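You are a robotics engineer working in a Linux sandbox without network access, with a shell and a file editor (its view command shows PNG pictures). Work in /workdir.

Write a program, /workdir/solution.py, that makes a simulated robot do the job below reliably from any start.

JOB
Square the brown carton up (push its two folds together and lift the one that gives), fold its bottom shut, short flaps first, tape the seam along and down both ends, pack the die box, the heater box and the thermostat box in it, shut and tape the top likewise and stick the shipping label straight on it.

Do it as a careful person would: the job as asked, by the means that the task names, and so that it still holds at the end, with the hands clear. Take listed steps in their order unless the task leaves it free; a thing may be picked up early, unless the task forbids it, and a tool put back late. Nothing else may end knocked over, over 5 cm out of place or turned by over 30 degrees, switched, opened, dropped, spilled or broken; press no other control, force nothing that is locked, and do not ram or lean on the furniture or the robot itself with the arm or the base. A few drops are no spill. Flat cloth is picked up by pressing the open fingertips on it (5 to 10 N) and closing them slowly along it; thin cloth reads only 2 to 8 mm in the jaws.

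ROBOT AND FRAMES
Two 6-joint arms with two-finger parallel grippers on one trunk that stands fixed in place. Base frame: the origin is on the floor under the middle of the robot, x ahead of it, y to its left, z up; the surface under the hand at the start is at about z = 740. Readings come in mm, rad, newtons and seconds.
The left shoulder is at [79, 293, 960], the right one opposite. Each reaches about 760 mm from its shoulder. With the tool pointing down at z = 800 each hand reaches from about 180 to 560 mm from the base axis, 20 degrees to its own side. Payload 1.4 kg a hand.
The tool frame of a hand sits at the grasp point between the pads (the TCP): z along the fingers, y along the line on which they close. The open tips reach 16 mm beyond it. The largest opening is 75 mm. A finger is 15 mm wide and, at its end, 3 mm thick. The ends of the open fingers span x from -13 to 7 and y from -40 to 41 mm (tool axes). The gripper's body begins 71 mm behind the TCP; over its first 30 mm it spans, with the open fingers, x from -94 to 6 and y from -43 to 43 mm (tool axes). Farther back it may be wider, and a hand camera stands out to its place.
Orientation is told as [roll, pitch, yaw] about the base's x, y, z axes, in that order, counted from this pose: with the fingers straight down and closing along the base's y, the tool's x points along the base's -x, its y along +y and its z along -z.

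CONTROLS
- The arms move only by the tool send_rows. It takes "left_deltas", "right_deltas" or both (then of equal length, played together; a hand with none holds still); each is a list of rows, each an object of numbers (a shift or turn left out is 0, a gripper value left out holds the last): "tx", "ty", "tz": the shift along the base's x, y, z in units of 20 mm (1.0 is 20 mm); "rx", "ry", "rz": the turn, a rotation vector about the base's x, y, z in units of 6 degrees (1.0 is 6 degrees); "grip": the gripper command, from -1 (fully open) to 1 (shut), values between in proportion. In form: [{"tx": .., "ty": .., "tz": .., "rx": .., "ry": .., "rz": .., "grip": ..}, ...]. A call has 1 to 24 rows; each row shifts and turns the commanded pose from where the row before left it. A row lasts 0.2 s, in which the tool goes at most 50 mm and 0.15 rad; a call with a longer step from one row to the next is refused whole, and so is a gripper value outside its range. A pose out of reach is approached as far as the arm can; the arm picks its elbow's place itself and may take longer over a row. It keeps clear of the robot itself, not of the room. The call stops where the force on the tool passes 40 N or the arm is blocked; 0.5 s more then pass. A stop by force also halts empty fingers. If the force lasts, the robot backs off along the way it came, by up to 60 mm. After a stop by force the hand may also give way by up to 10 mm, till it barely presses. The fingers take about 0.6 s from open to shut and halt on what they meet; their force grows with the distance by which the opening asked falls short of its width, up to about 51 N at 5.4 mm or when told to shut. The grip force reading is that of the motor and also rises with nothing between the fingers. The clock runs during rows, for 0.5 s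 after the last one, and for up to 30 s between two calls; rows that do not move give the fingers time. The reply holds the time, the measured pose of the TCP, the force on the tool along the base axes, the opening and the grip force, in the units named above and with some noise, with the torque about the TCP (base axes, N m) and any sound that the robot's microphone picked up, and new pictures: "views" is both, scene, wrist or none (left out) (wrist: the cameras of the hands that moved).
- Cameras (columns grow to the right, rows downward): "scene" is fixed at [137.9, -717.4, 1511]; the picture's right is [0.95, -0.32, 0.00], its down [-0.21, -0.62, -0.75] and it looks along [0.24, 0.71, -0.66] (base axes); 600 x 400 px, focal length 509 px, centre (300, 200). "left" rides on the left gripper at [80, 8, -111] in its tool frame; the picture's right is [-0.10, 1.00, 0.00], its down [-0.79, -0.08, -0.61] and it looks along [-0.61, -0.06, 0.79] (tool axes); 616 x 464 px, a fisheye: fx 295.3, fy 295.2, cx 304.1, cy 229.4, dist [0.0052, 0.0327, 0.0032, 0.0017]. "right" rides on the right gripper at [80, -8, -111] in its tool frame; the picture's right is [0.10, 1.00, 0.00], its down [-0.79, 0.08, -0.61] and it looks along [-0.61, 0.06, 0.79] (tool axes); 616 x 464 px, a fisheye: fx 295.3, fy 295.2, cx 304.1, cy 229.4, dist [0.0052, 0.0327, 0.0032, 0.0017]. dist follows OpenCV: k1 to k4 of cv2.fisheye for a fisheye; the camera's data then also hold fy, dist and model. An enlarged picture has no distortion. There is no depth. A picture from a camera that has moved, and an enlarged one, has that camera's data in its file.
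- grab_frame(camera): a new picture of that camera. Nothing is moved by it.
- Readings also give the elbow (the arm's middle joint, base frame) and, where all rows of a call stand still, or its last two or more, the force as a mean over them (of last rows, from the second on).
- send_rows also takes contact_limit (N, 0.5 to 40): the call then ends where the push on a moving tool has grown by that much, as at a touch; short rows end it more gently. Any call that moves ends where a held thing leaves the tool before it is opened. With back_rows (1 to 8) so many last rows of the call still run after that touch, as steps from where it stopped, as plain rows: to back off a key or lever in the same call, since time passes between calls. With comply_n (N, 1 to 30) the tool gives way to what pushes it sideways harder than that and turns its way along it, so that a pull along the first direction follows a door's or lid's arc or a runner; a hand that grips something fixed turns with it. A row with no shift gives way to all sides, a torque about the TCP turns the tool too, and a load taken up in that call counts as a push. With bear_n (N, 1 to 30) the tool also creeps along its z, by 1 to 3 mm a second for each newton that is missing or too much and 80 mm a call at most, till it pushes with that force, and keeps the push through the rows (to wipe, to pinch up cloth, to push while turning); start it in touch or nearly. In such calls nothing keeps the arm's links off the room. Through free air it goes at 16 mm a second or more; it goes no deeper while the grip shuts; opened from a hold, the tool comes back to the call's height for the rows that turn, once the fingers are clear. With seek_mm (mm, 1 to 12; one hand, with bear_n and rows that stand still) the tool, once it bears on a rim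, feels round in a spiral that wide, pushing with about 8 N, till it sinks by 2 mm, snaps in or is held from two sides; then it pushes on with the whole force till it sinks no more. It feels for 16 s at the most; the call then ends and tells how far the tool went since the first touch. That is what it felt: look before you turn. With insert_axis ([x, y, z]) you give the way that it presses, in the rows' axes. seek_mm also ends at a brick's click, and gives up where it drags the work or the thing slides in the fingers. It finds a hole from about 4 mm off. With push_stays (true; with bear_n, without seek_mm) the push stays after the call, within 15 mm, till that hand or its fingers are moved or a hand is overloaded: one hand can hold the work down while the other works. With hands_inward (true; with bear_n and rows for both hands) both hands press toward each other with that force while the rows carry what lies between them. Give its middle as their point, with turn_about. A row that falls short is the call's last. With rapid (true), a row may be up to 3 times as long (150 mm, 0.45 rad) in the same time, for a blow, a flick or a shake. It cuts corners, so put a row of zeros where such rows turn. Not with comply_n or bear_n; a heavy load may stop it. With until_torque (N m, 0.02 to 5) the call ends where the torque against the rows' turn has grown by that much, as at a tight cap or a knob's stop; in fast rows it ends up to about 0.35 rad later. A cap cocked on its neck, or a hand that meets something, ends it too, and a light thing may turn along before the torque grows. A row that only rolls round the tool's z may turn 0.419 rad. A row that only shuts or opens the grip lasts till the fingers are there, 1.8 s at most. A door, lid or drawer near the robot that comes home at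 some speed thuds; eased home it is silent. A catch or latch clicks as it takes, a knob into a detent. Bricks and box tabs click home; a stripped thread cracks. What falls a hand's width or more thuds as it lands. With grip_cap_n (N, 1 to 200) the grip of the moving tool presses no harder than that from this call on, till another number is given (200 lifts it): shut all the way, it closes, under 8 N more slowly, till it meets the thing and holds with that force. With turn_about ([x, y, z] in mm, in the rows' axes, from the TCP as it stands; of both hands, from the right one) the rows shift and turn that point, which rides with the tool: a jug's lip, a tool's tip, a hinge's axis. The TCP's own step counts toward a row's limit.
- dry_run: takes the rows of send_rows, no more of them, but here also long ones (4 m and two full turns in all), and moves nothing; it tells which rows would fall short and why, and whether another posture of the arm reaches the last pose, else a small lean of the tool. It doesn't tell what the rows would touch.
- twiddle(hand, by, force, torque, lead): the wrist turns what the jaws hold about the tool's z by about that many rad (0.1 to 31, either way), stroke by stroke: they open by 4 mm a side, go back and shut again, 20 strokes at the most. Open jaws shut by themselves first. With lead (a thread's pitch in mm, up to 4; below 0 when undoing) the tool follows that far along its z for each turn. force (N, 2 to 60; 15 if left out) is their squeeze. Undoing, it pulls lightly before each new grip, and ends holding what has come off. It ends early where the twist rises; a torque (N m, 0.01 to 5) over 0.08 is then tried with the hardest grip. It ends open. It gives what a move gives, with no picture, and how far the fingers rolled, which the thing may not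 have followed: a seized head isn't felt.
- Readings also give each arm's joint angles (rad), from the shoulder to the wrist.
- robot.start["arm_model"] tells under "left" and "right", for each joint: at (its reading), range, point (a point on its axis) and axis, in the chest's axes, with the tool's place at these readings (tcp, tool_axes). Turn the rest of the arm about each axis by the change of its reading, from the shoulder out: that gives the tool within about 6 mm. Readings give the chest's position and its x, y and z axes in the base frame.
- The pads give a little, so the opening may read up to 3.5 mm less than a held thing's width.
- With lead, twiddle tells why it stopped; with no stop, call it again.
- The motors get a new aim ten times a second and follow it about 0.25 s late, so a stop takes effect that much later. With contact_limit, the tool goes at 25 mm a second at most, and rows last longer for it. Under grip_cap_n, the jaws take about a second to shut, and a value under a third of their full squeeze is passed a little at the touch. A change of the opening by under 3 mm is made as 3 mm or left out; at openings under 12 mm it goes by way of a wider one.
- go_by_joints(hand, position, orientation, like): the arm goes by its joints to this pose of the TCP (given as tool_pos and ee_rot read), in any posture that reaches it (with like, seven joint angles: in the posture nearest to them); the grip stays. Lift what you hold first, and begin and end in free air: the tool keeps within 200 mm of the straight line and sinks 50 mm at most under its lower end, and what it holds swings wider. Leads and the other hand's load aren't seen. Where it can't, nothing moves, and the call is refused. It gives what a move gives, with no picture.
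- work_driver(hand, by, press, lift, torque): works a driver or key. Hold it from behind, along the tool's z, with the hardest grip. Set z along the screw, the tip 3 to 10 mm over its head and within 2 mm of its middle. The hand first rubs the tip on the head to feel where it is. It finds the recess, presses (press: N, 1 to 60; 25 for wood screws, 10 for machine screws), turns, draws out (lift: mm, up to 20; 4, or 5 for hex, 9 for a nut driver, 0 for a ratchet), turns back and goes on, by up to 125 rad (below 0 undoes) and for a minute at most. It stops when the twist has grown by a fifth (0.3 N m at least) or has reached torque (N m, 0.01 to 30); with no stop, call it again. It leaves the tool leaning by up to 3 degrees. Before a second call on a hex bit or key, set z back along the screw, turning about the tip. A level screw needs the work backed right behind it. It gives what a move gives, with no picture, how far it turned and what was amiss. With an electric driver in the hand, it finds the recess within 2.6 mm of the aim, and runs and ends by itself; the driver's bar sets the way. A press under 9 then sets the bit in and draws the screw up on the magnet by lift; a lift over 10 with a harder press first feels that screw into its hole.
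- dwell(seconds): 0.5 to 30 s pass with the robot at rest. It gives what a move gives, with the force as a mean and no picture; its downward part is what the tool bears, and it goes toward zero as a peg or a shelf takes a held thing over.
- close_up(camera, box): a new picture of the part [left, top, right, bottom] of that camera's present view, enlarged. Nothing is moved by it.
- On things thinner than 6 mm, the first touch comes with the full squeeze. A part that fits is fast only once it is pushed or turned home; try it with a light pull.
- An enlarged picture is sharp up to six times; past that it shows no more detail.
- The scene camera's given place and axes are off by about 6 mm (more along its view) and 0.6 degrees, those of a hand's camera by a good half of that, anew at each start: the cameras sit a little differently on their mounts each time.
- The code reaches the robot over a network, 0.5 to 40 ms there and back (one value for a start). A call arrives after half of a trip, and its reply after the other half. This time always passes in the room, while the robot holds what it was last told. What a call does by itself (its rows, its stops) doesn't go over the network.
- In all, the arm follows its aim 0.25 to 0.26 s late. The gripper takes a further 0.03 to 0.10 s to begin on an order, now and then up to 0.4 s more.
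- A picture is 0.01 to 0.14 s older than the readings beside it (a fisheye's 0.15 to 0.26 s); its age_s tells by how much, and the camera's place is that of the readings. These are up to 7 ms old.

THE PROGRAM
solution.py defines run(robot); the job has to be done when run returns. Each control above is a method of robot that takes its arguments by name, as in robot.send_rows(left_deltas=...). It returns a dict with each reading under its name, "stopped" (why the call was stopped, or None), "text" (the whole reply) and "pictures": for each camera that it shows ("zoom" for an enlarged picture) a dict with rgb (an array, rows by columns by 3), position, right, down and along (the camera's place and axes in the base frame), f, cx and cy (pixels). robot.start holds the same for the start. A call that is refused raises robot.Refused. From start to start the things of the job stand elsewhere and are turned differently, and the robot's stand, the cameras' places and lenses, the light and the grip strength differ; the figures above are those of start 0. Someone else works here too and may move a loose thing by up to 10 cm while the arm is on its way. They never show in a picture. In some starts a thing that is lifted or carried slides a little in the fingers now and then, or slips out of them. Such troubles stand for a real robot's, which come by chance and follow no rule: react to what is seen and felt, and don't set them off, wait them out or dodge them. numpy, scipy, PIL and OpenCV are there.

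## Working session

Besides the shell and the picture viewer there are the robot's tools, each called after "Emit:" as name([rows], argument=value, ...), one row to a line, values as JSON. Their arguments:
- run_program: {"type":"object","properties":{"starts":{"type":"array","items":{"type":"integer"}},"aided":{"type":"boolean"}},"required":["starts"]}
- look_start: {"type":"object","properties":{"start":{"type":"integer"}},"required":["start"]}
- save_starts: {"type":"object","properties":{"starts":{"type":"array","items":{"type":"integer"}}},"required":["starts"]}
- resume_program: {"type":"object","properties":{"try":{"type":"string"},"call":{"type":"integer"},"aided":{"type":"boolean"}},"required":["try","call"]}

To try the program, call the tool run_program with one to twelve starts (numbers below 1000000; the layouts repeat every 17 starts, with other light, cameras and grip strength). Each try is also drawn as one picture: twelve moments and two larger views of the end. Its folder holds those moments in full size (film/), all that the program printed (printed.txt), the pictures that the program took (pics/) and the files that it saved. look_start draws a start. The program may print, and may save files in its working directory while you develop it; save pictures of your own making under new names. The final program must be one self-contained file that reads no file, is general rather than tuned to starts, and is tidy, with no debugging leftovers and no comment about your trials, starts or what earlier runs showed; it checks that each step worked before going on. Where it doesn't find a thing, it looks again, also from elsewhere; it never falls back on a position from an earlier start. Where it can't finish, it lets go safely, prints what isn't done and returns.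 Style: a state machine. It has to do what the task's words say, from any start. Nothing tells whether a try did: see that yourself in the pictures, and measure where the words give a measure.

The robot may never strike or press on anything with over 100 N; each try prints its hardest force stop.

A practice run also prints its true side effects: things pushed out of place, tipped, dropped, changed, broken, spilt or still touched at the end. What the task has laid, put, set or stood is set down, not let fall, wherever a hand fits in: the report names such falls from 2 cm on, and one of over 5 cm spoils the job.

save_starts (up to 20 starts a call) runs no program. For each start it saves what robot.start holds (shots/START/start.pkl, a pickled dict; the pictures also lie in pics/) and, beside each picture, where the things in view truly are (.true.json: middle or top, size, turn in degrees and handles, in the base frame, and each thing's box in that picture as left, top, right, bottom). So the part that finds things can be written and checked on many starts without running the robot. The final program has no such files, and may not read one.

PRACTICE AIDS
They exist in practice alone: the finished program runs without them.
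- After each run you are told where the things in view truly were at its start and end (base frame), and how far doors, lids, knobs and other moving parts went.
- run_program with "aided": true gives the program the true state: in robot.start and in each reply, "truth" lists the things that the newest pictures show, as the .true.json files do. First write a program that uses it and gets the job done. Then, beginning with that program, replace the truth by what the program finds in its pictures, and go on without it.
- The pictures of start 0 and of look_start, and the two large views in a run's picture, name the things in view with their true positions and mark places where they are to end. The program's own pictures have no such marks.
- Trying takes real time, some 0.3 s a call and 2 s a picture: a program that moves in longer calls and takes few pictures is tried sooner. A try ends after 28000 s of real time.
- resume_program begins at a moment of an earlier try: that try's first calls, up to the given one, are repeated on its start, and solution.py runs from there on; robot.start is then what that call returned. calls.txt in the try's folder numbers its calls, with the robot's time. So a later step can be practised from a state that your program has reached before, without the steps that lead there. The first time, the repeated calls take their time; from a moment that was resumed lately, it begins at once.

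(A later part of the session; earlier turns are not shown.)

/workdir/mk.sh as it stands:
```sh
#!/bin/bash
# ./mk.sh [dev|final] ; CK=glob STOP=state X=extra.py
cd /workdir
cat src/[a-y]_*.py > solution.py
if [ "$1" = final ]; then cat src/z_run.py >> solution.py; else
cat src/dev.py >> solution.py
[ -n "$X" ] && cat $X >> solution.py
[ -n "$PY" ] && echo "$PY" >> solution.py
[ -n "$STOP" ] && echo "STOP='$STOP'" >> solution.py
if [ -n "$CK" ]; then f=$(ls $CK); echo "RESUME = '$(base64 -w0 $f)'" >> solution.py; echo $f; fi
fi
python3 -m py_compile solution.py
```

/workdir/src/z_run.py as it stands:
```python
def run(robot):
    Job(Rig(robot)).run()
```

```bash
cd /workdir; ls; wc -l src/*.py; tar czf bak/src_088.tgz src tools mk.sh
```

```text
__pycache__
bak
dev
mk.sh
pics
runs
shots
solution.py
src
start0
tools
   113 src/a_geo.py
   291 src/b_arm.py
   174 src/c_things.py
   132 src/d_space.py
   114 src/dev.py
   258 src/e_see.py
   227 src/f_sight.py
   321 src/g_skill.py
   606 src/h_job.py
    12 src/survey.py
     2 src/z_run.py
  2250 total
```

```bash
cd /workdir; sed -n 1,420p src/h_job.py
```

```text
# ---------------------------------------------------------------- the job

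def tilted(degrees):
    """Tool axes with x along x and the fingers down, but pointing along x by so much."""
    return frame(V(sind(degrees), 0, -cosd(degrees)), x=EX)


def jaws(along, pitch, side, swivel):
    """Tool axes for pinching a sheet that runs along a level way but dips by pitch; the hand may swivel in the sheet's plane."""
    return frame(cosd(pitch)*along - sind(pitch)*EZ, x=side*cross(EZ, along)) @ rot(EY, swivel)


def box_grips(box, rolls=(0,), shifts=(0, -20, 20)):
    length, width, height = 2*box.form[0].half
    grips = []
    for turn in (0, 180) + (90, 270)*int(length < 70):
        across = length if turn % 180 else width
        for tilt, roll, shift, extra in grid((15, 0, -18, -35, -50), rolls, shifts if length > 70 else (0,), (24, 14)):
            grips.append(Grip(rz(turn) @ V(shift, 0, height - 4), rz(turn) @ rot(EX, roll) @ tilted(tilt), across, min(75, across + extra),
                              14, 0.3*abs(roll) + 0.05*abs(tilt) + 0.1*abs(shift) + 0.5*(24 - min(extra, 75 - across))))
    return grips


def packing_grips(box):
    length, width, height = 2*box.form[0].half
    return [Grip(rz(turn) @ V(12*(length > 70), 0, height - 1), rz(turn) @ tilted(15), width, width + extra, 14, 0.5*(24 - extra))
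            for turn in (0, 180) for extra in (23, 14)]


HANDLE = V(-62, -19, 25)
TURNING_GRIPS = [Grip(HANDLE, rot(EY, -pitch) @ DOWN, 20, 52, 200, 0.1*pitch) for pitch in (5, 20, 35)]
TAPING_GRIP = Grip(HANDLE, tilted(33), 20, 52, 200)
ROLLER = V(141, -50, 29)
SHORT_FOLD = ((-2, 58, 0, 2), (20, 55, 20, 4), (41, 43, 45, 4), (52, 22, 70, 4), (53, 2, 90, 4), (52, -11, 90, 4))
LONG_FOLD = ((-4, 58, 0, 2), (8, 58, 15, 5), (20, 56, 25, 7), (41, 43, 45, 7), (52, 22, 70, 6), (53, 4, 90, 6), (53, 2, 90, 9))
LANES = {'die box': (1, 42, 44, 16), 'heater box': (1, 40, -21, 2), 'thermostat box': (-1, 65, 3, 7)}


class Job(Hands):
    """The state machine. Each state looks, acts, checks what came of it and names the next state."""

    TRIES = 7
    STEPS = ('square the carton up', 'fold the bottom shut', 'tape the bottom', 'pack the boxes', 'shut the top', 'tape the top',
             'stick the label on straight')

    def __init__(self, rig):
        super().__init__(rig)
        self.visits, self.troubled, self.gun_moved = collections.Counter(), False, False
        self.folded = self.taped = 0
        self.fold_height, self.label_hold, self.done = 6.8, (1, 0), set()

    def step(self, state):
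        if self.troubled:
            self.recover()
        return getattr(self, state)()

    def run(self, state='survey'):
        while state != 'end':
            stage = state, self.carton.form.lower_shut, self.folded, self.taped, len(self.packed)
            self.tries = self.visits[stage] = self.visits[stage] + 1
            if self.tries > self.TRIES:
                state = {'return_gun': 'withdraw', 'withdraw': 'end'}.get(state, 'return_gun')
                continue
            try:
                state = self.step(state)
            except Trouble as why:
                print(f"{state.replace('_', ' ')}: {why}")
                state, self.troubled = why.remedy or state, True
        left = [step for step in self.STEPS if step not in self.done] + ['put the tape gun back']*self.gun_moved
        print('Not done: ' + ', '.join(left) if left else 'The job is done.')

    def recover(self):
        """Frees the hands, so that a state can begin anew."""
        self.back_off()
        for h, (name, _) in list(self.held.items()):
            self.put(h, self.things[name].x)
        self.troubled = False

    def survey(self):
        self.sight.survey()
        self.measure_table()
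        return 'ready_gun'

    def measure_table(self):
        """The table reaches at least as far as what stands on it; the room's wall may be right beside that."""
        feet = np.vstack([self.things[name].corners() for name in (*BOXES, 'label feeder')] + [self.carton.place - 70*EX])
        self.feet, self.left_end = feet, max(340, feet[:, 1].max())
        self.space.room_parts.append(Block((500, self.left_end + 290, 1000), (2000, 400, 2000)))

    def front(self, y):
        """From where on there is table for certain."""
        return np.minimum(330, (self.feet[:, 0] + 0.12*np.abs(self.feet[:, 1] - np.asarray(y)[..., None])).min(-1))

    def best_grip(self, h, name, grips, *states):
        rate = np.min([self.rate_grips(h, name, grips, x) for x in states], 0)
        worth = np.minimum(rate, 15) - [grip.cost for grip in grips] - 100*(rate < 3)
        return grips[np.argmax(worth)], worth.max()

    def gun_stand(self):
        """Where the gun lies so that the hand can take it from the front, out of the carton's way."""
        gun, roll, options = self.things['tape gun'], GUN[1].centre*FLAT, []
        start = on_table(self.gun_home) + rz(self.gun_home[2]) @ roll
        for dx, dy, yaw in grid((0, -30, 30, -60, -90), (0, -35, -70, 30), (45, 39, 58, 70, 82)):
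            x = V(*(start + V(dx, dy, 0) - rz(yaw) @ roll)[:2], yaw)
            balls = gun.balls()
            room = (self.space.distance(on_table(x) + balls[:, :3] @ rz(yaw).T, ['tape gun']) - balls[:, 3]).min()
            reach = min(*(self.rate_grips(RIGHT, 'tape gun', [TAPING_GRIP], x + off)[0] for off in (V(12, -12, 4), V(-12, 12, -4))),
                        self.best_grip(RIGHT, 'tape gun', TURNING_GRIPS, gun.x, x)[1] + 8)
            cost = 0.03*(abs(dx) + abs(dy)) + 0.1*max(0, start[1] + dy + 470) + 0.2*max(0, self.front(x[1]) + 40 - start[0] - dx)
            options.append((min(room, 25) + min(reach, 18) - cost, x))
        return max(options, key=lambda option: option[0])[1]

    def move_gun(self, x):
        gun = self.things['tape gun']
        self.take(RIGHT, 'tape gun', self.best_grip(RIGHT, 'tape gun', TURNING_GRIPS, gun.x, x)[0])
        grip, self.gun_moved = self.held[RIGHT][1], True
        self.rig.move(right=[grip.goal(gun.x + s*(x - gun.x), up=25) for s in (0.5, 1)], speed=100, turn=30)
        self.put(RIGHT, x)

    def ready_gun(self):
        self.sight.locate('tape gun')
        if not self.gun_moved:
            self.gun_home = self.things['tape gun'].x.copy()
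        self.move_gun(self.gun_stand())
        return 'make_room'

    def squaring_room(self, x):
        """Points that the carton and the fingers pass while it is squared up."""
        wall = [(-170 - d, v, d + 5) for d in range(0, 101, 20) for v in np.linspace(-121, 121, 9)]
        fingers = [(u, v, z) for u, z in ((-200, 15), (-235, 50), (-265, 80), (205, 15), (235, 55)) for v in (-20, 0, 25, 50)]
        return np.vstack([on_table(x) + np.array(wall + fingers) @ rz(x[2]).T, self.sweep([x], [0])])

    def working_room(self, place):
        """Points that the standing carton passes as it is turned."""
        return on_table(place) + np.array([r*toward(a) + z*EZ for r in (50, 100, 135) for a in range(0, 360, 12) for z in (20, 75)])

    def choose_places(self):
        """Where the carton is squared up, and where it then stands."""
        fixed, yaw = ['carton', *BOXES], self.carton.x[2]
        front = float(self.front(-120))

        def worth(points):
            near = np.minimum(self.space.distance(points, ['carton']), 15)
            return 2*min(self.space.distance(points, fixed).min(), 20) + 0.3*np.mean(np.sort(near)[:10]).clip(-20)
        self.bench = max(grid((370, 385, 400, 415), range(-170, -99, 15)),
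                         key=lambda p: worth(self.working_room(p)) - 0.1*abs(p[1] + 125) - 0.15*abs(p[0] - max(385, front + 90)))
        self.packing_place = max(((self.rig.arm[LEFT].base + 490*toward(a))[:2] for a in np.arange(-54, -46, 1.5)),
                                 key=lambda p: worth(self.working_room(p)) - 0.15*abs(p[0] - max(370, front + 70)))
        self.flat_place = max(grid(range(340, 441, 20), range(-230, -39, 15), yaw + wrap(V(-90, -98, -82) - yaw)),
                              key=lambda x: worth(self.squaring_room(x)) - 0.4*abs(wrap(x[2] + 90))
                              - 0.04*abs(x[1] + 130) - 0.1*abs(x[0] - 385) - 0.3*max(0, front + 60 - x[0]))
        states, sides, _ = self.way_for_carton(self.flat_place, BOXES)
        self.keep_free = np.vstack([self.sweep(states, sides), self.squaring_room(self.flat_place),
                                    self.working_room(self.bench), self.working_room(self.packing_place)])

    def spots_for(self, name):
        """Free places for a box, from which it can be packed; the handiest first."""
        box = self.things[name]
        xs = grid(range(220, 541, 20), np.arange(60, self.left_end, 20), range(0, 180, 15))
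        R, part = turns(xs[:, 2]), box.form[0]
        places = np.column_stack([xs[:, :2], np.full(len(xs), TABLE)])
        rim = places[:, None] + (part.centre + grid(np.linspace(-1, 1, 6), (-1, 0, 1), (0,))*part.half) @ np.swapaxes(R, 1, 2)
        room = self.space.distance(rim, [name]).min(1)
        keep = (room > 18) & (rim[..., 1].max(1) < self.left_end) & (rim[..., 0].min(1) > self.front(xs[:, 1]) - 10)
        xs, R, places, room = xs[keep], R[keep], places[keep], room[keep]
        aside = part.distance((self.keep_free - places[:, None]) @ R).min(1)
        reach = np.max([np.min([self.space.rate(LEFT, places + R @ (grip.at - back*grip.R[:, 2]), R @ grip.R, TCP, gap=grip.opening,
                                                without=[name]) for back in (0, 70)], 0) for grip in packing_grips(box)[::2]], 0)
        worth = np.minimum(reach, 15) + 0.4*np.minimum(room, 50) + np.minimum(aside, 25) - 0.02*np.linalg.norm(places - box.place, axis=1)
        return [xs[k] for k in np.argsort(-worth) if reach[k] > 5 and aside[k] > 10]

    def move_box(self, name):
        """Sets a box down at a better place; tells whether there is one that the hand gets it to."""
        box = self.things[name]
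        grips = box_grips(box)
        grips = [grip for grip, rate in zip(grips, self.rate_grips(LEFT, name, grips, box.x)) if rate > 3]
        if not grips:
            return self.drag_box(name)
        for spot in self.spots_for(name)[:40]:
            grip, worth, x = max(((*self.best_grip(LEFT, name, grips, box.x, x), x) for x in (spot, spot - V(0, 0, 180))),
                                 key=lambda option: option[1])
            if worth > -50:
                self.take(LEFT, name, grip)
                self.put(LEFT, x)
                return True
        return False

    def drag_box(self, name):
        """Slides a box that the hand can only take askew to where it gets at it better; tells whether it could."""
        box = self.things[name]
        grip, worth = self.best_grip(LEFT, name, box_grips(box, range(-30, 31, 10), range(-44, 45, 22)), box.x)
        balls, square, options = box.balls(), box_grips(box), []
        for shift in grid(range(-75, 76, 25), range(-75, 76, 25), (0,)):
            way = box.place + balls[:, :3] @ box.axes.T + np.linspace(0, 1, 5)[:, None, None]*shift
            room, (x, y, _) = (self.space.distance(way, [name]) - balls[:, 3]).min(1), way[-1].T
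            on_top = (shift[0] > 0 or x.min() > self.front(y).max()) and (shift[1] <= 0 or y.max() < self.left_end)
            if on_top and room.min() >= min(room[0], 5) and self.rate_grips(LEFT, name, [grip], box.x + shift)[0] > 3:
                options.append((self.best_grip(LEFT, name, square, box.x + shift)[1] + 0.1*min(room[-1], 40) - 0.02*norm(shift), box.x + shift))
        better, x = max(options, key=lambda option: option[0], default=(-100, None))
        if min(worth, better) < -50:
            return False
        self.grasp(LEFT, name, grip)
        self.rig.move(left=self.held[LEFT][1].goal(x, up=1, push=TOUCH), speed=50)
        self.leave(LEFT, x)
        return True

    def make_room(self):
        """Moves the boxes that lie where the carton has to go."""
        self.choose_places()
        room = {name: self.things[name].blocks()[0].distance(self.keep_free).min() for name in BOXES}
        for name in sorted(BOXES, key=room.get):
            if room[name] < 8:
                self.sight.locate(name)
                if self.move_box(name):
                    return 'make_room'
        return 'square_up'

    def square_up(self):
        """Opens the carton, unless it shows to be open."""
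        carton = self.carton
        self.sight.locate('carton')
        carton.skews = ()
        if carton.x[3] > 70:
            return 'stand_up'
        if carton.x[3] < 9:
            carton.x[3], carton.doubt[3] = 2, 0
            clear = self.space.distance(self.squaring_room(carton.x[:3]), ['carton']).min() > 5
            if not clear or (np.abs(carton.x[:3] - self.flat_place) > V(30, 25, 7)).any():
                self.shift_carton(self.flat_place, V(12, 8, 5))
        u, v, _ = carton.axes.T

        def slanted(degrees):
            return rot(v, degrees) @ rz(carton.x[2] + 90) @ DOWN
        anchor, hinge = self.touch_folds(u, slanted)
        try:
            self.lift_fold(anchor, hinge, u, slanted)
            self.overbend(anchor, hinge, u, slanted)
        finally:
            carton.x[:2], carton.skews, carton.doubt[3] = (anchor + 103*u)[:2], (85, 58, 30, 2), 12
            self.lose_sight(carton.place + 30*u, (320, 250, 150))
        return 'square_up'

    def touch_folds(self, u, slanted):
        """Plants the left fingers behind the left fold and sets the right ones to the right fold, at just its height.

        Returns where the left ones are, and the crease about which the right ones then swing."""
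        rig, carton = self.rig, self.carton
        half, rise = 100 + 70*cosd(carton.x[3]), 140*(sind(carton.x[3]) - sind(2))

        def tips(height, **how):
            return {LEFT: Goal(carton.place - (half + 12)*u + height*EZ, slanted(-28), 0, **how),
                    RIGHT: Goal(carton.place + (half + 16)*u + (height + rise)*EZ, slanted(25), 0, **how)}
        self.space.approach(**tips(70))
        self.sight.recheck('carton', *HANDS)
        rig.move(**tips(22), settle=2)
        rig.move(**tips(-7, push=TOUCH), speed=60)
        level = rig.where(RIGHT)[2] + 0.32*rig.force(RIGHT)[2] + self.fold_height if carton.flat else TABLE + rise
        foot, aim = rig.where(LEFT)*FLAT, level
        rig.move(left=Goal(rig.where(LEFT), push=-7*EZ))
        for _ in range(4):
            rig.move(right=Goal(foot + (2*half + 26)*u + aim*EZ), speed=40, settle=0.8)
            rig.move(right=Goal(foot + (2*half - 12)*u + aim*EZ, push=TOUCH), speed=25)
            anchor, start = rig.where(LEFT), rig.where(RIGHT)
            if abs(level - start[2]) < 1.2 or not carton.flat:
                break
            aim += 0.8*(level - start[2])
        return anchor, start - 140*(cosd(carton.x[3])*u + sind(carton.x[3])*EZ)

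    def lift_fold(self, anchor, hinge, u, slanted):
        """Pushes the folds together and lifts the right one, till the walls are past square."""
        rig, skew = self.rig, self.carton.x[3]

        def push(angle, force):
            at = hinge + 140*(cosd(angle)*u + sind(angle)*EZ)
            line = unit(at - anchor)
            return (Goal(R=slanted(-max(28, angle - 60)), push=max(0, force - 4)*line - 7*EZ),
                    Goal(at, slanted(25 + 0.3*min(angle, 40)), push=-force*line))

        def go(*steps):
            for left, right in (push(*step) for step in steps if step[0] >= skew):
                rig.move(left=left, right=right, speed=60)
            return norm(rig.where(RIGHT) - rig.where(LEFT))
        if self.carton.flat:
            for force in (8, 16):
                span = go((skew, force))
                if span < 325:
                    self.fold_height -= 1.8
                    raise Trouble('the fingers slip over the fold')
            if span - go((8, 16), (15, 16), (25, 12)) < 2.5:
                go((12, 12), (skew, 8), (skew, 0))
                self.fold_height += 1.3
                raise Trouble("the carton doesn't open")
        go((25, 5), (40, 4), (55, 2), (70, 2), (85, 2), (100, 2))
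        expect(norm(rig.lag(RIGHT)) < 25, "the fold doesn't rise")

    def overbend(self, anchor, hinge, u, slanted):
        """Hooks the right fingers over the raised fold and holds the walls well past square, so that they stay up."""
        rig, corner = self.rig, hinge + 140*(cosd(100)*u + sind(100)*EZ) + 3*(EZ - u)

        def over(at, slant, beyond=20):
            return Goal(at + rot(cross(EZ, u), slant - 17) @ (2*u - beyond*EZ), slanted(slant) @ rot(EY, 0.6*slant - 12), push=TOUCH)

        def swing(radius, *angles):
            rig.move(right=[over(corner - 144*EZ + radius*(cosd(a)*u + sind(a)*EZ), -25) for a in angles], speed=60)
        rig.move(right=[over(corner, 20, 8), over(corner, 0, 14), over(corner - 4*EZ, -25)], speed=40)
        rig.move(left=[Goal(anchor + 12*(EZ - u), push=TOUCH), Goal(anchor + 110*EZ - 90*u), Goal(anchor + 170*EZ - 200*u, slanted(-28))], speed=100)
        swing(140, 105, 120, 132, 141)
        rig.call('dwell', seconds=20)
        swing(144, 135, 120, 105, 90, 75)
        rig.move(right=Goal(corner + 70*u + 41*EZ))

    def stand_up(self):
        """Stands the lying carton on its far end."""
        carton = self.carton
        self.sight.locate('carton')
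        if carton.form.lying:
            self.roll_carton(38 if carton.form.lower_shut else 33, 33, self.bench, carton.form._replace(lying=False))
            self.sight.locate('carton')
            expect(not carton.form.lying, "the carton doesn't stand")
        carton.forms, carton.doubt[3:] = [], (4, 3, 3, 3, 3)
        self.folded = self.taped = 0
        self.done.add('square the carton up')
        return 'pack' if carton.form.lower_shut else 'fold_short_flap'

    def fold_short_flap(self):
        self.turn_carton(-90)
        self.fold(self.folded, SHORT_FOLD, 55)
        self.folded += 1
        return 'fold_short_flap' if self.folded < 2 else 'crease_short_flaps'

    def crease_short_flaps(self):
        """Holds both well past flat for a while. Then they stay down, and the long flaps don't catch on their edges."""
        rig, carton = self.rig, self.carton
        self.turn_carton(-90)
        creases = {LEFT if inward[1] < 0 else RIGHT: (crease, inward) for crease, inward in map(carton.crease, (0, 1))}
        axes = {h: rz(heading(inward)) @ self.lean(h, (16, 22), [(crease + 47*inward + z*EZ, heading(inward)) for z in (70, -45)], twists=(0,))
                for h, (crease, inward) in creases.items()}

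        def both(*steps, **how):
            rig.move(**{h: [Goal(crease + d*inward + z*EZ, axes[h], 0, force and -force*EZ) for d, z, force in steps]
                        for h, (crease, inward) in creases.items()}, **how)
        self.space.approach(**{h: Goal(crease + 30*inward + 90*EZ, axes[h], 0) for h, (crease, inward) in creases.items()})
        self.sight.recheck('carton', *HANDS)
        both((30, 60, None), settle=3)
        carton.forms = [carton.form, carton.form.folded(85, 0, 1)]
        both((40, 38, 2), (52, 22, 4), (52, 5, 4), (51, -15, 4), (48, -30, 4), (45, -45, 4), speed=70)
        rig.call('dwell', seconds=25)
        both((52, -10, 3), (52, 20, 1), speed=70)
        both((30, 90, None))
        carton.form, carton.forms = carton.forms[1], []
        return 'fold_long_flap'

    def fold_long_flap(self):
        self.turn_carton(-45)
        self.carton.x[2] = wrap(self.carton.x[2] + 45, 180) - 45
        self.fold(self.folded, LONG_FOLD, 48, 'crease_short_flaps' if self.tries > 1 else None)
        self.folded += 1
        if self.folded < 4:
            return 'fold_long_flap'
        self.done.add('shut the top' if self.carton.form.lower_shut else 'fold the bottom shut')
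        return 'tape_end'

    def tape_end(self):
        """Tapes up the far end and along the seam till past its middle; the left hand holds the flaps down at first."""
        rig, carton = self.rig, self.carton
        yaw = -45 - 180*self.taped
        self.shift_carton(V(*self.bench, yaw))
        self.sight.locate('tape gun')
        if self.rate_grips(RIGHT, 'tape gun', [TAPING_GRIP], self.things['tape gun'].x)[0] < 1:
            self.move_gun(self.gun_stand())
            return 'tape_end'
        self.take(RIGHT, 'tape gun', TAPING_GRIP)

        def roller(far, up, push=None, aside=0):
            along, grip = -toward(carton.x[2] + 180*self.taped), self.held[RIGHT][1]
            ahead, back = -cosd(15)*EZ - sind(15)*along, sind(15)*EZ - cosd(15)*along
            return Goal(carton.top + far*along + up*EZ + aside*cross(along, EZ), np.column_stack([ahead, back, cross(ahead, back)]) @ grip.R,
                        push=None if push is None else push[0]*along - push[1]*EZ, point=grip.R.T @ (ROLLER - grip.at))

        def holder(up, push=None):
            along = -toward(carton.x[2] + 180*self.taped)
            return Goal(carton.top + 55*along + up*EZ, frame(-sind(35)*along - cosd(35)*EZ, y=cross(along, EZ)), 70,
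                        None if push is None else -push[0]*along - push[1]*EZ)
        self.space.approach(left=holder(75), right=roller(-150, 55))
        self.sight.recheck('carton', LEFT, 'scene', tolerance=25)
        self.check_grip(RIGHT, TAPE, LEFT)
        along, point = -toward(carton.x[2] + 180*self.taped), roller(0, 0).point
        rig.move(left=holder(50), right=roller(-140, -65), settle=2, speed=100)
        for steps in ((30, 1), (18, 4)), ((9, 6), (2, 8)):
            rig.move(left=[holder(up, (0, force)) for up, force in steps], speed=50)
            rig.steer(LEFT, [EZ])
        top = 2 - self.press(LEFT, -EZ, 13)
        expect(abs(top) < 14, "the long flaps don't go down")
        carton.forms, rig.heard = [carton.form, carton.form._replace(flaps=Form.SHUT)], ''
        rig.move(right=roller(-118, -65, (1, 0)), speed=40)
        wall = -118 + self.press(RIGHT, along, 5, point)
        expect(abs(wall + 116) < 16, "the roller doesn't meet the carton's end")
        for up in (-45, -22, -3):
            rig.move(left=holder(top, (3, 13)), right=roller(wall, up, (5, -1)), speed=30)
            rig.steer(RIGHT, [along], point, 0.3)
            expect(up < -22 or 'rip' in rig.heard, "the tape doesn't take")
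        aside = -4
        rig.move(left=holder(top, (0, 13)), right=[roller(wall, 6, (3, -1)), roller(wall, 18, (0, 0)), roller(wall + 26, 20, None, aside)],
                 speed=40, settle=4)
        rig.move(right=[roller(wall + 27, up, (0.1*force, force), aside) for up, force in ((12, 1), (10, 9))], speed=30)
        for far in (-76, -62, -44, -22, 3, 30):
            rig.move(right=roller(far, 10, (1, 8), aside), speed=35)
            expect(norm(rig.lag(RIGHT, point)) < 32, "the roller doesn't run along the seam")
            aside -= 0.7*(aside + rig.lag(RIGHT, point) @ cross(along, EZ))
            if far == -62:
                rig.move(left=[holder(12, (0, 0)), Goal(holder(25).at + 70*along), Goal(holder(60).at + 130*along)], speed=120)
        rig.move(right=[roller(30, 12, (0, 0), aside), roller(25, 40), roller(-40, 110)], speed=100)
        self.put(RIGHT, self.things['tape gun'].x)
        return 'check_tape'

    def check_tape(self):
        carton = self.carton
        self.stand_aside(*HANDS)
        view, out = self.sight.locate('carton'), toward(carton.x[2] + 180*self.taped)
        seam = [carton.top + far*out + side*cross(EZ, out) for far in range(-5, 101, 5) for side in (-12, 12)]
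```

```bash
cd /workdir; sed -n 420,606p src/h_job.py
```

```text
        seam = [carton.top + far*out + side*cross(EZ, out) for far in range(-5, 101, 5) for side in (-12, 12)]
        expect(self.sight.shows(view, 'orange', np.array(seam)) > 0.9, "the tape isn't on the seam", 'tape_end')
        self.taped += 1
        carton.form, carton.forms = carton.forms[1], []
        if self.taped < 2:
            return 'tape_end'
        self.done.add('tape the top' if carton.form.lower_shut else 'tape the bottom')
        return 'peel_label' if carton.form.lower_shut else 'tip_over'

    def tip_over(self):
        """Lays the carton on its side, with the taped bottom away from the robot."""
        carton = self.carton
        self.sight.locate('carton')
        if not carton.form.lower_shut:
            self.turn_carton(-90)
            self.roll_carton(45, 116, self.bench, Form(True, True, Form.OPEN), Form(False, True, Form.OPEN))
            self.sight.locate('carton')
            expect(carton.form.lower_shut, "the carton doesn't lie down")
        carton.forms = []
        return 'stand_up'

    def lane(self, name):
        """Where a box goes in the carton, as a function of the way along, aside and up, and of the hand's lean: its origin and axes."""
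        along = toward(wrap(self.carton.x[2] - 45, 180) + 45)
        outward, along = cross(along, EZ), LANES[name][0]*along
        return lambda a, w, up, lean: (self.carton.place + a*along + w*outward + (8 + up)*EZ, rot(cross(outward, EZ), lean) @ rz(heading(along)))

    def pack(self):
        """Packs the next box: the long ones side by side at one end, the small one at the other."""
        rig, carton = self.rig, self.carton
        name = next((name for name in LANES if name not in self.packed), None)
        if name is None:
            self.done.add('pack the boxes')
            return 'fold_short_flap'
        box = self.things[name]
        self.turn_carton(-137, self.packing_place)
        self.stand_aside(RIGHT)
        if not self.sight.seek(name, [LEFT]) or (np.abs((box.place - carton.place) @ carton.axes)[:2] < carton.reach()).all():
            expect(box.forms and self.tries > 2, f"can't find the {name}")
            print(f'The {name} slipped out on its way and lies nowhere on the table: it is taken to be in the carton.')
            self.packed.append(name)
            del self.space.things[name]
            return 'pack'
        grip, worth = self.best_grip(LEFT, name, packing_grips(box), box.x)
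        if worth < -50:
            expect(self.move_box(name), f'no way to take the {name}')
            return 'pack'
        self.take(LEFT, name, grip)
        _, a, w, lean = LANES[name]

        def goal(*where, **how):
            origin, axes = self.lane(name)(*where)
            axes = axes @ rz(180*(grip.R[0, 0] < 0))
            return Goal(origin + axes @ grip.at, axes @ grip.R, point=TCP, **how)
        grip, near = self.held[LEFT][1], a - 15
        high = next((k for k in range(10, 40, 5) if self.space.rate(LEFT, goal(near, 0, 182, k).at, goal(near, 0, 182, k).R, TCP) > 10), 40)
        way = [(near, 0, 182, high), (near, 0.3*w, 70, max(lean, 6)), (a, w, 50, lean)]
        self.space.approach(left=goal(*way[0]))
        self.sight.recheck('carton', LEFT, 'scene', tolerance=25)
        self.feel_grip(LEFT)
        rig.move(left=goal(*way[0]), settle=3)
        rig.move(left=[goal(*where) for where in way[1:]], speed=100, settle=3)
        short = self.lower(LEFT, [goal(a, w, up, lean, push=TOUCH) for up in (33, 22, 13)])
        expect(short < (12 if self.tries < 4 else 40), f"the {name} doesn't go down")
        self.packed.append(name)
        self.let_go(LEFT, grip.width + 7)
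        rig.move(left=[goal(*where) for where in way[::-1]], speed=120)
        return 'pack'

    def pinch(self, pitch, back, up=0, **how):
        """The jaws at the label's free end on the feeder."""
        feeder = self.things['label feeder']
        along = feeder.axes[:, 1]
        return Goal(feeder.place - (47 + back)*along + (75 + up)*EZ, jaws(along, pitch, *self.label_hold), **how)

    def label_place(self):
        """The middle of the label on the carton, beside the seam as on the leaflet, and the way along it."""
        along = toward(wrap(self.carton.x[2] + 75, 180) - 75)
        return self.carton.top + 27*cross(along, EZ), along

    def laying(self, slope, back=0, up=0, off=0, **how):
        """The jaws while the label's far end lies on the carton, and the rest of it slopes up to them."""
        middle, along = self.label_place()
        return Goal(middle + off + (57 - back)*along - 101*(cosd(slope)*along - sind(slope)*EZ) + up*EZ, jaws(along, 32, *self.label_hold), **how)

    def plan_label(self):
        """Chooses how the jaws hold the label; returns their pitch at the feeder, and the carton's heading."""
        def rate(goal, *ways):
            at, R = map(np.array, zip(*((goal(*way).at, goal(*way).R) for way in ways)))
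            return min(15, self.space.rate(LEFT, at, R, gap=26, touching=['carton', 'label feeder']).min())
        carton, before, options = self.carton, self.carton.x.copy(), []
        for self.label_hold in map(tuple, grid((1, -1), range(-36, 37, 12))):
            taken, pitch = max((rate(self.pinch, (pitch, 0), (pitch, 40), (pitch, 0, 130)) - 0.3*abs(pitch - 30), pitch) for pitch in range(20, 49, 4))
            for yaw in (-90, -78, -66, -54):
                carton.x[:3] = *self.bench, yaw
                laid = rate(self.laying, (46, 0, 35), (8,), (8, 110, 70))
                options.append((min(taken, laid) + 0.2*(taken + laid) - 0.2*abs(self.label_hold[1]) - 0.02*abs(yaw + 90), self.label_hold, pitch, yaw))
        carton.x, (_, self.label_hold, pitch, yaw) = before, max(options)
        return pitch, yaw

    def peel_label(self):
        """Turns the carton so that the label can be laid on it, and peels the label off by its free end."""
        rig = self.rig
        rig.arm[LEFT].held = np.zeros((0, 4))
        self.sight.locate('label feeder')
        pitch, yaw = self.plan_label()
        self.turn_carton(yaw)
        self.stand_aside(RIGHT)
        self.space.approach(left=self.pinch(pitch, 40, gap=26))
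        self.sight.recheck('label feeder', LEFT, 'scene')
        rig.move(left=self.pinch(pitch, 28), settle=2)
        rig.move(left=self.pinch(pitch, 0), speed=50, settle=2)
        rig.move(left=Goal(gap=0, push=TOUCH), hold=4, cap=200)
        rig.move(left=[self.pinch(pitch, 0, up) for up in (75, 130)], speed=50)
        sheet = np.array([(x, y, z) for x in (-24, 24) for z in (30, 65, 95) for y in (-0.3*z, 0, 0.3*z)])
        rig.arm[LEFT].held = np.column_stack([TIP + sheet @ rot(EY, self.label_hold[1]), np.full(len(sheet), 16)])
        return 'lay_label'

    def lay_label(self):
        """Lays the label on from its far end; the right hand pins it while the left one comes off the glue, and presses it on."""
        rig = self.rig
        self.sight.locate('carton')
        self.space.approach(left=self.laying(46, 0, 35))
        self.sight.recheck('carton', 'scene', LEFT, tolerance=25)
        rig.move(left=self.laying(46, 0, 20), settle=2)
        off = self.check_peel()
        middle, along = self.label_place()
        axes = rz(heading(-along)) @ self.lean(RIGHT, (24, 32), [(middle + far*along + up*EZ, heading(-along)) for far in (36, -38) for up in (0, 60)])

        def dab(far):
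            rig.move(right=Goal(middle + far*along + 20*EZ, axes, 0))
            rig.move(right=[Goal(middle + far*along, push=-force*EZ) for force in (1, 8)], speed=40, hold=2)
        rig.arm[LEFT].held = np.zeros((0, 4))
        try:
            rig.move(left=[self.laying(slope, off=off) for slope in (44, 35, 25, 15, 10)], speed=40)
            self.space.approach(right=Goal(middle + 36*along + 60*EZ, axes, 0))
            dab(36)
        finally:
            rig.move(left=Goal(gap=22, push=TOUCH), hold=3)
        rig.move(left=[self.laying(8, back, off=off, push=TOUCH) for back in (4, 50)], speed=25)
        rig.move(left=self.laying(8, 110, 70), speed=100)
        for far in (36, 0, -40):
            if far < 36:
                dab(far)
            rig.move(right=Goal(middle + far*along + 20*EZ), speed=80)
        return 'check_label'

    def check_peel(self):
        """Looks whether the label hangs from the jaws; returns by how much they must go aside for it to come to its place."""
        _, along = self.label_place()
        across, down = cross(along, EZ), cosd(45)*along - sind(45)*EZ
        middle = self.rig.where(LEFT) + 47*down
        seen = self.sight.check_hold(LEFT, LABEL, middle, np.column_stack([across, down, cross(across, down)]), (6, 2, 5, 8, 4, 1.5), 'scene')
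        if seen is not None:
            return (middle - seen[0]) @ across*across
        feeder = self.things['label feeder']
        spots = feeder.place + grid((-30, -25, 25, 30), range(-10, 50, 10), (75,)) @ feeder.axes.T
        expect(self.sight.shows(self.sight.take('scene', spots), 'white', spots) < 0.4, "the label hasn't come off", 'peel_label')
        return 0*across

    def check_label(self):
        self.stand_aside(*HANDS)
        view = self.sight.locate('carton')
        middle, along = self.label_place()
        label = Thing([part.placed((middle[2] - TABLE)*EZ, rz(-90)) for part in LABEL])
        label.x = V(*middle[:2], heading(along))
        seen = self.sight.measure(view, label)
        expect(seen is not None, "the label doesn't lie flat on the carton", 'lay_label')
        if abs(seen[2] - label.x[2]) < 6:
            self.done.add('stick the label on straight')
        return 'return_gun'

    def return_gun(self):
        gun = self.things['tape gun']
        if self.gun_moved:
            self.sight.locate('tape gun')
            if norm(gun.x[:2] - self.gun_home[:2]) > 15 or abs(wrap(gun.x[2] - self.gun_home[2])) > 8:
                self.move_gun(V(*self.gun_home[:2], gun.x[2] + wrap(self.gun_home[2] - gun.x[2])))
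                return 'return_gun'
        self.gun_moved = False
        return 'withdraw'

    def withdraw(self):
        """Takes the hands clear of everything."""
        self.stand_aside(*HANDS)
        self.rig.move(**{h: Goal(gap=75) for h in HANDS}, hold=3, cap=200)
        return 'end'
```

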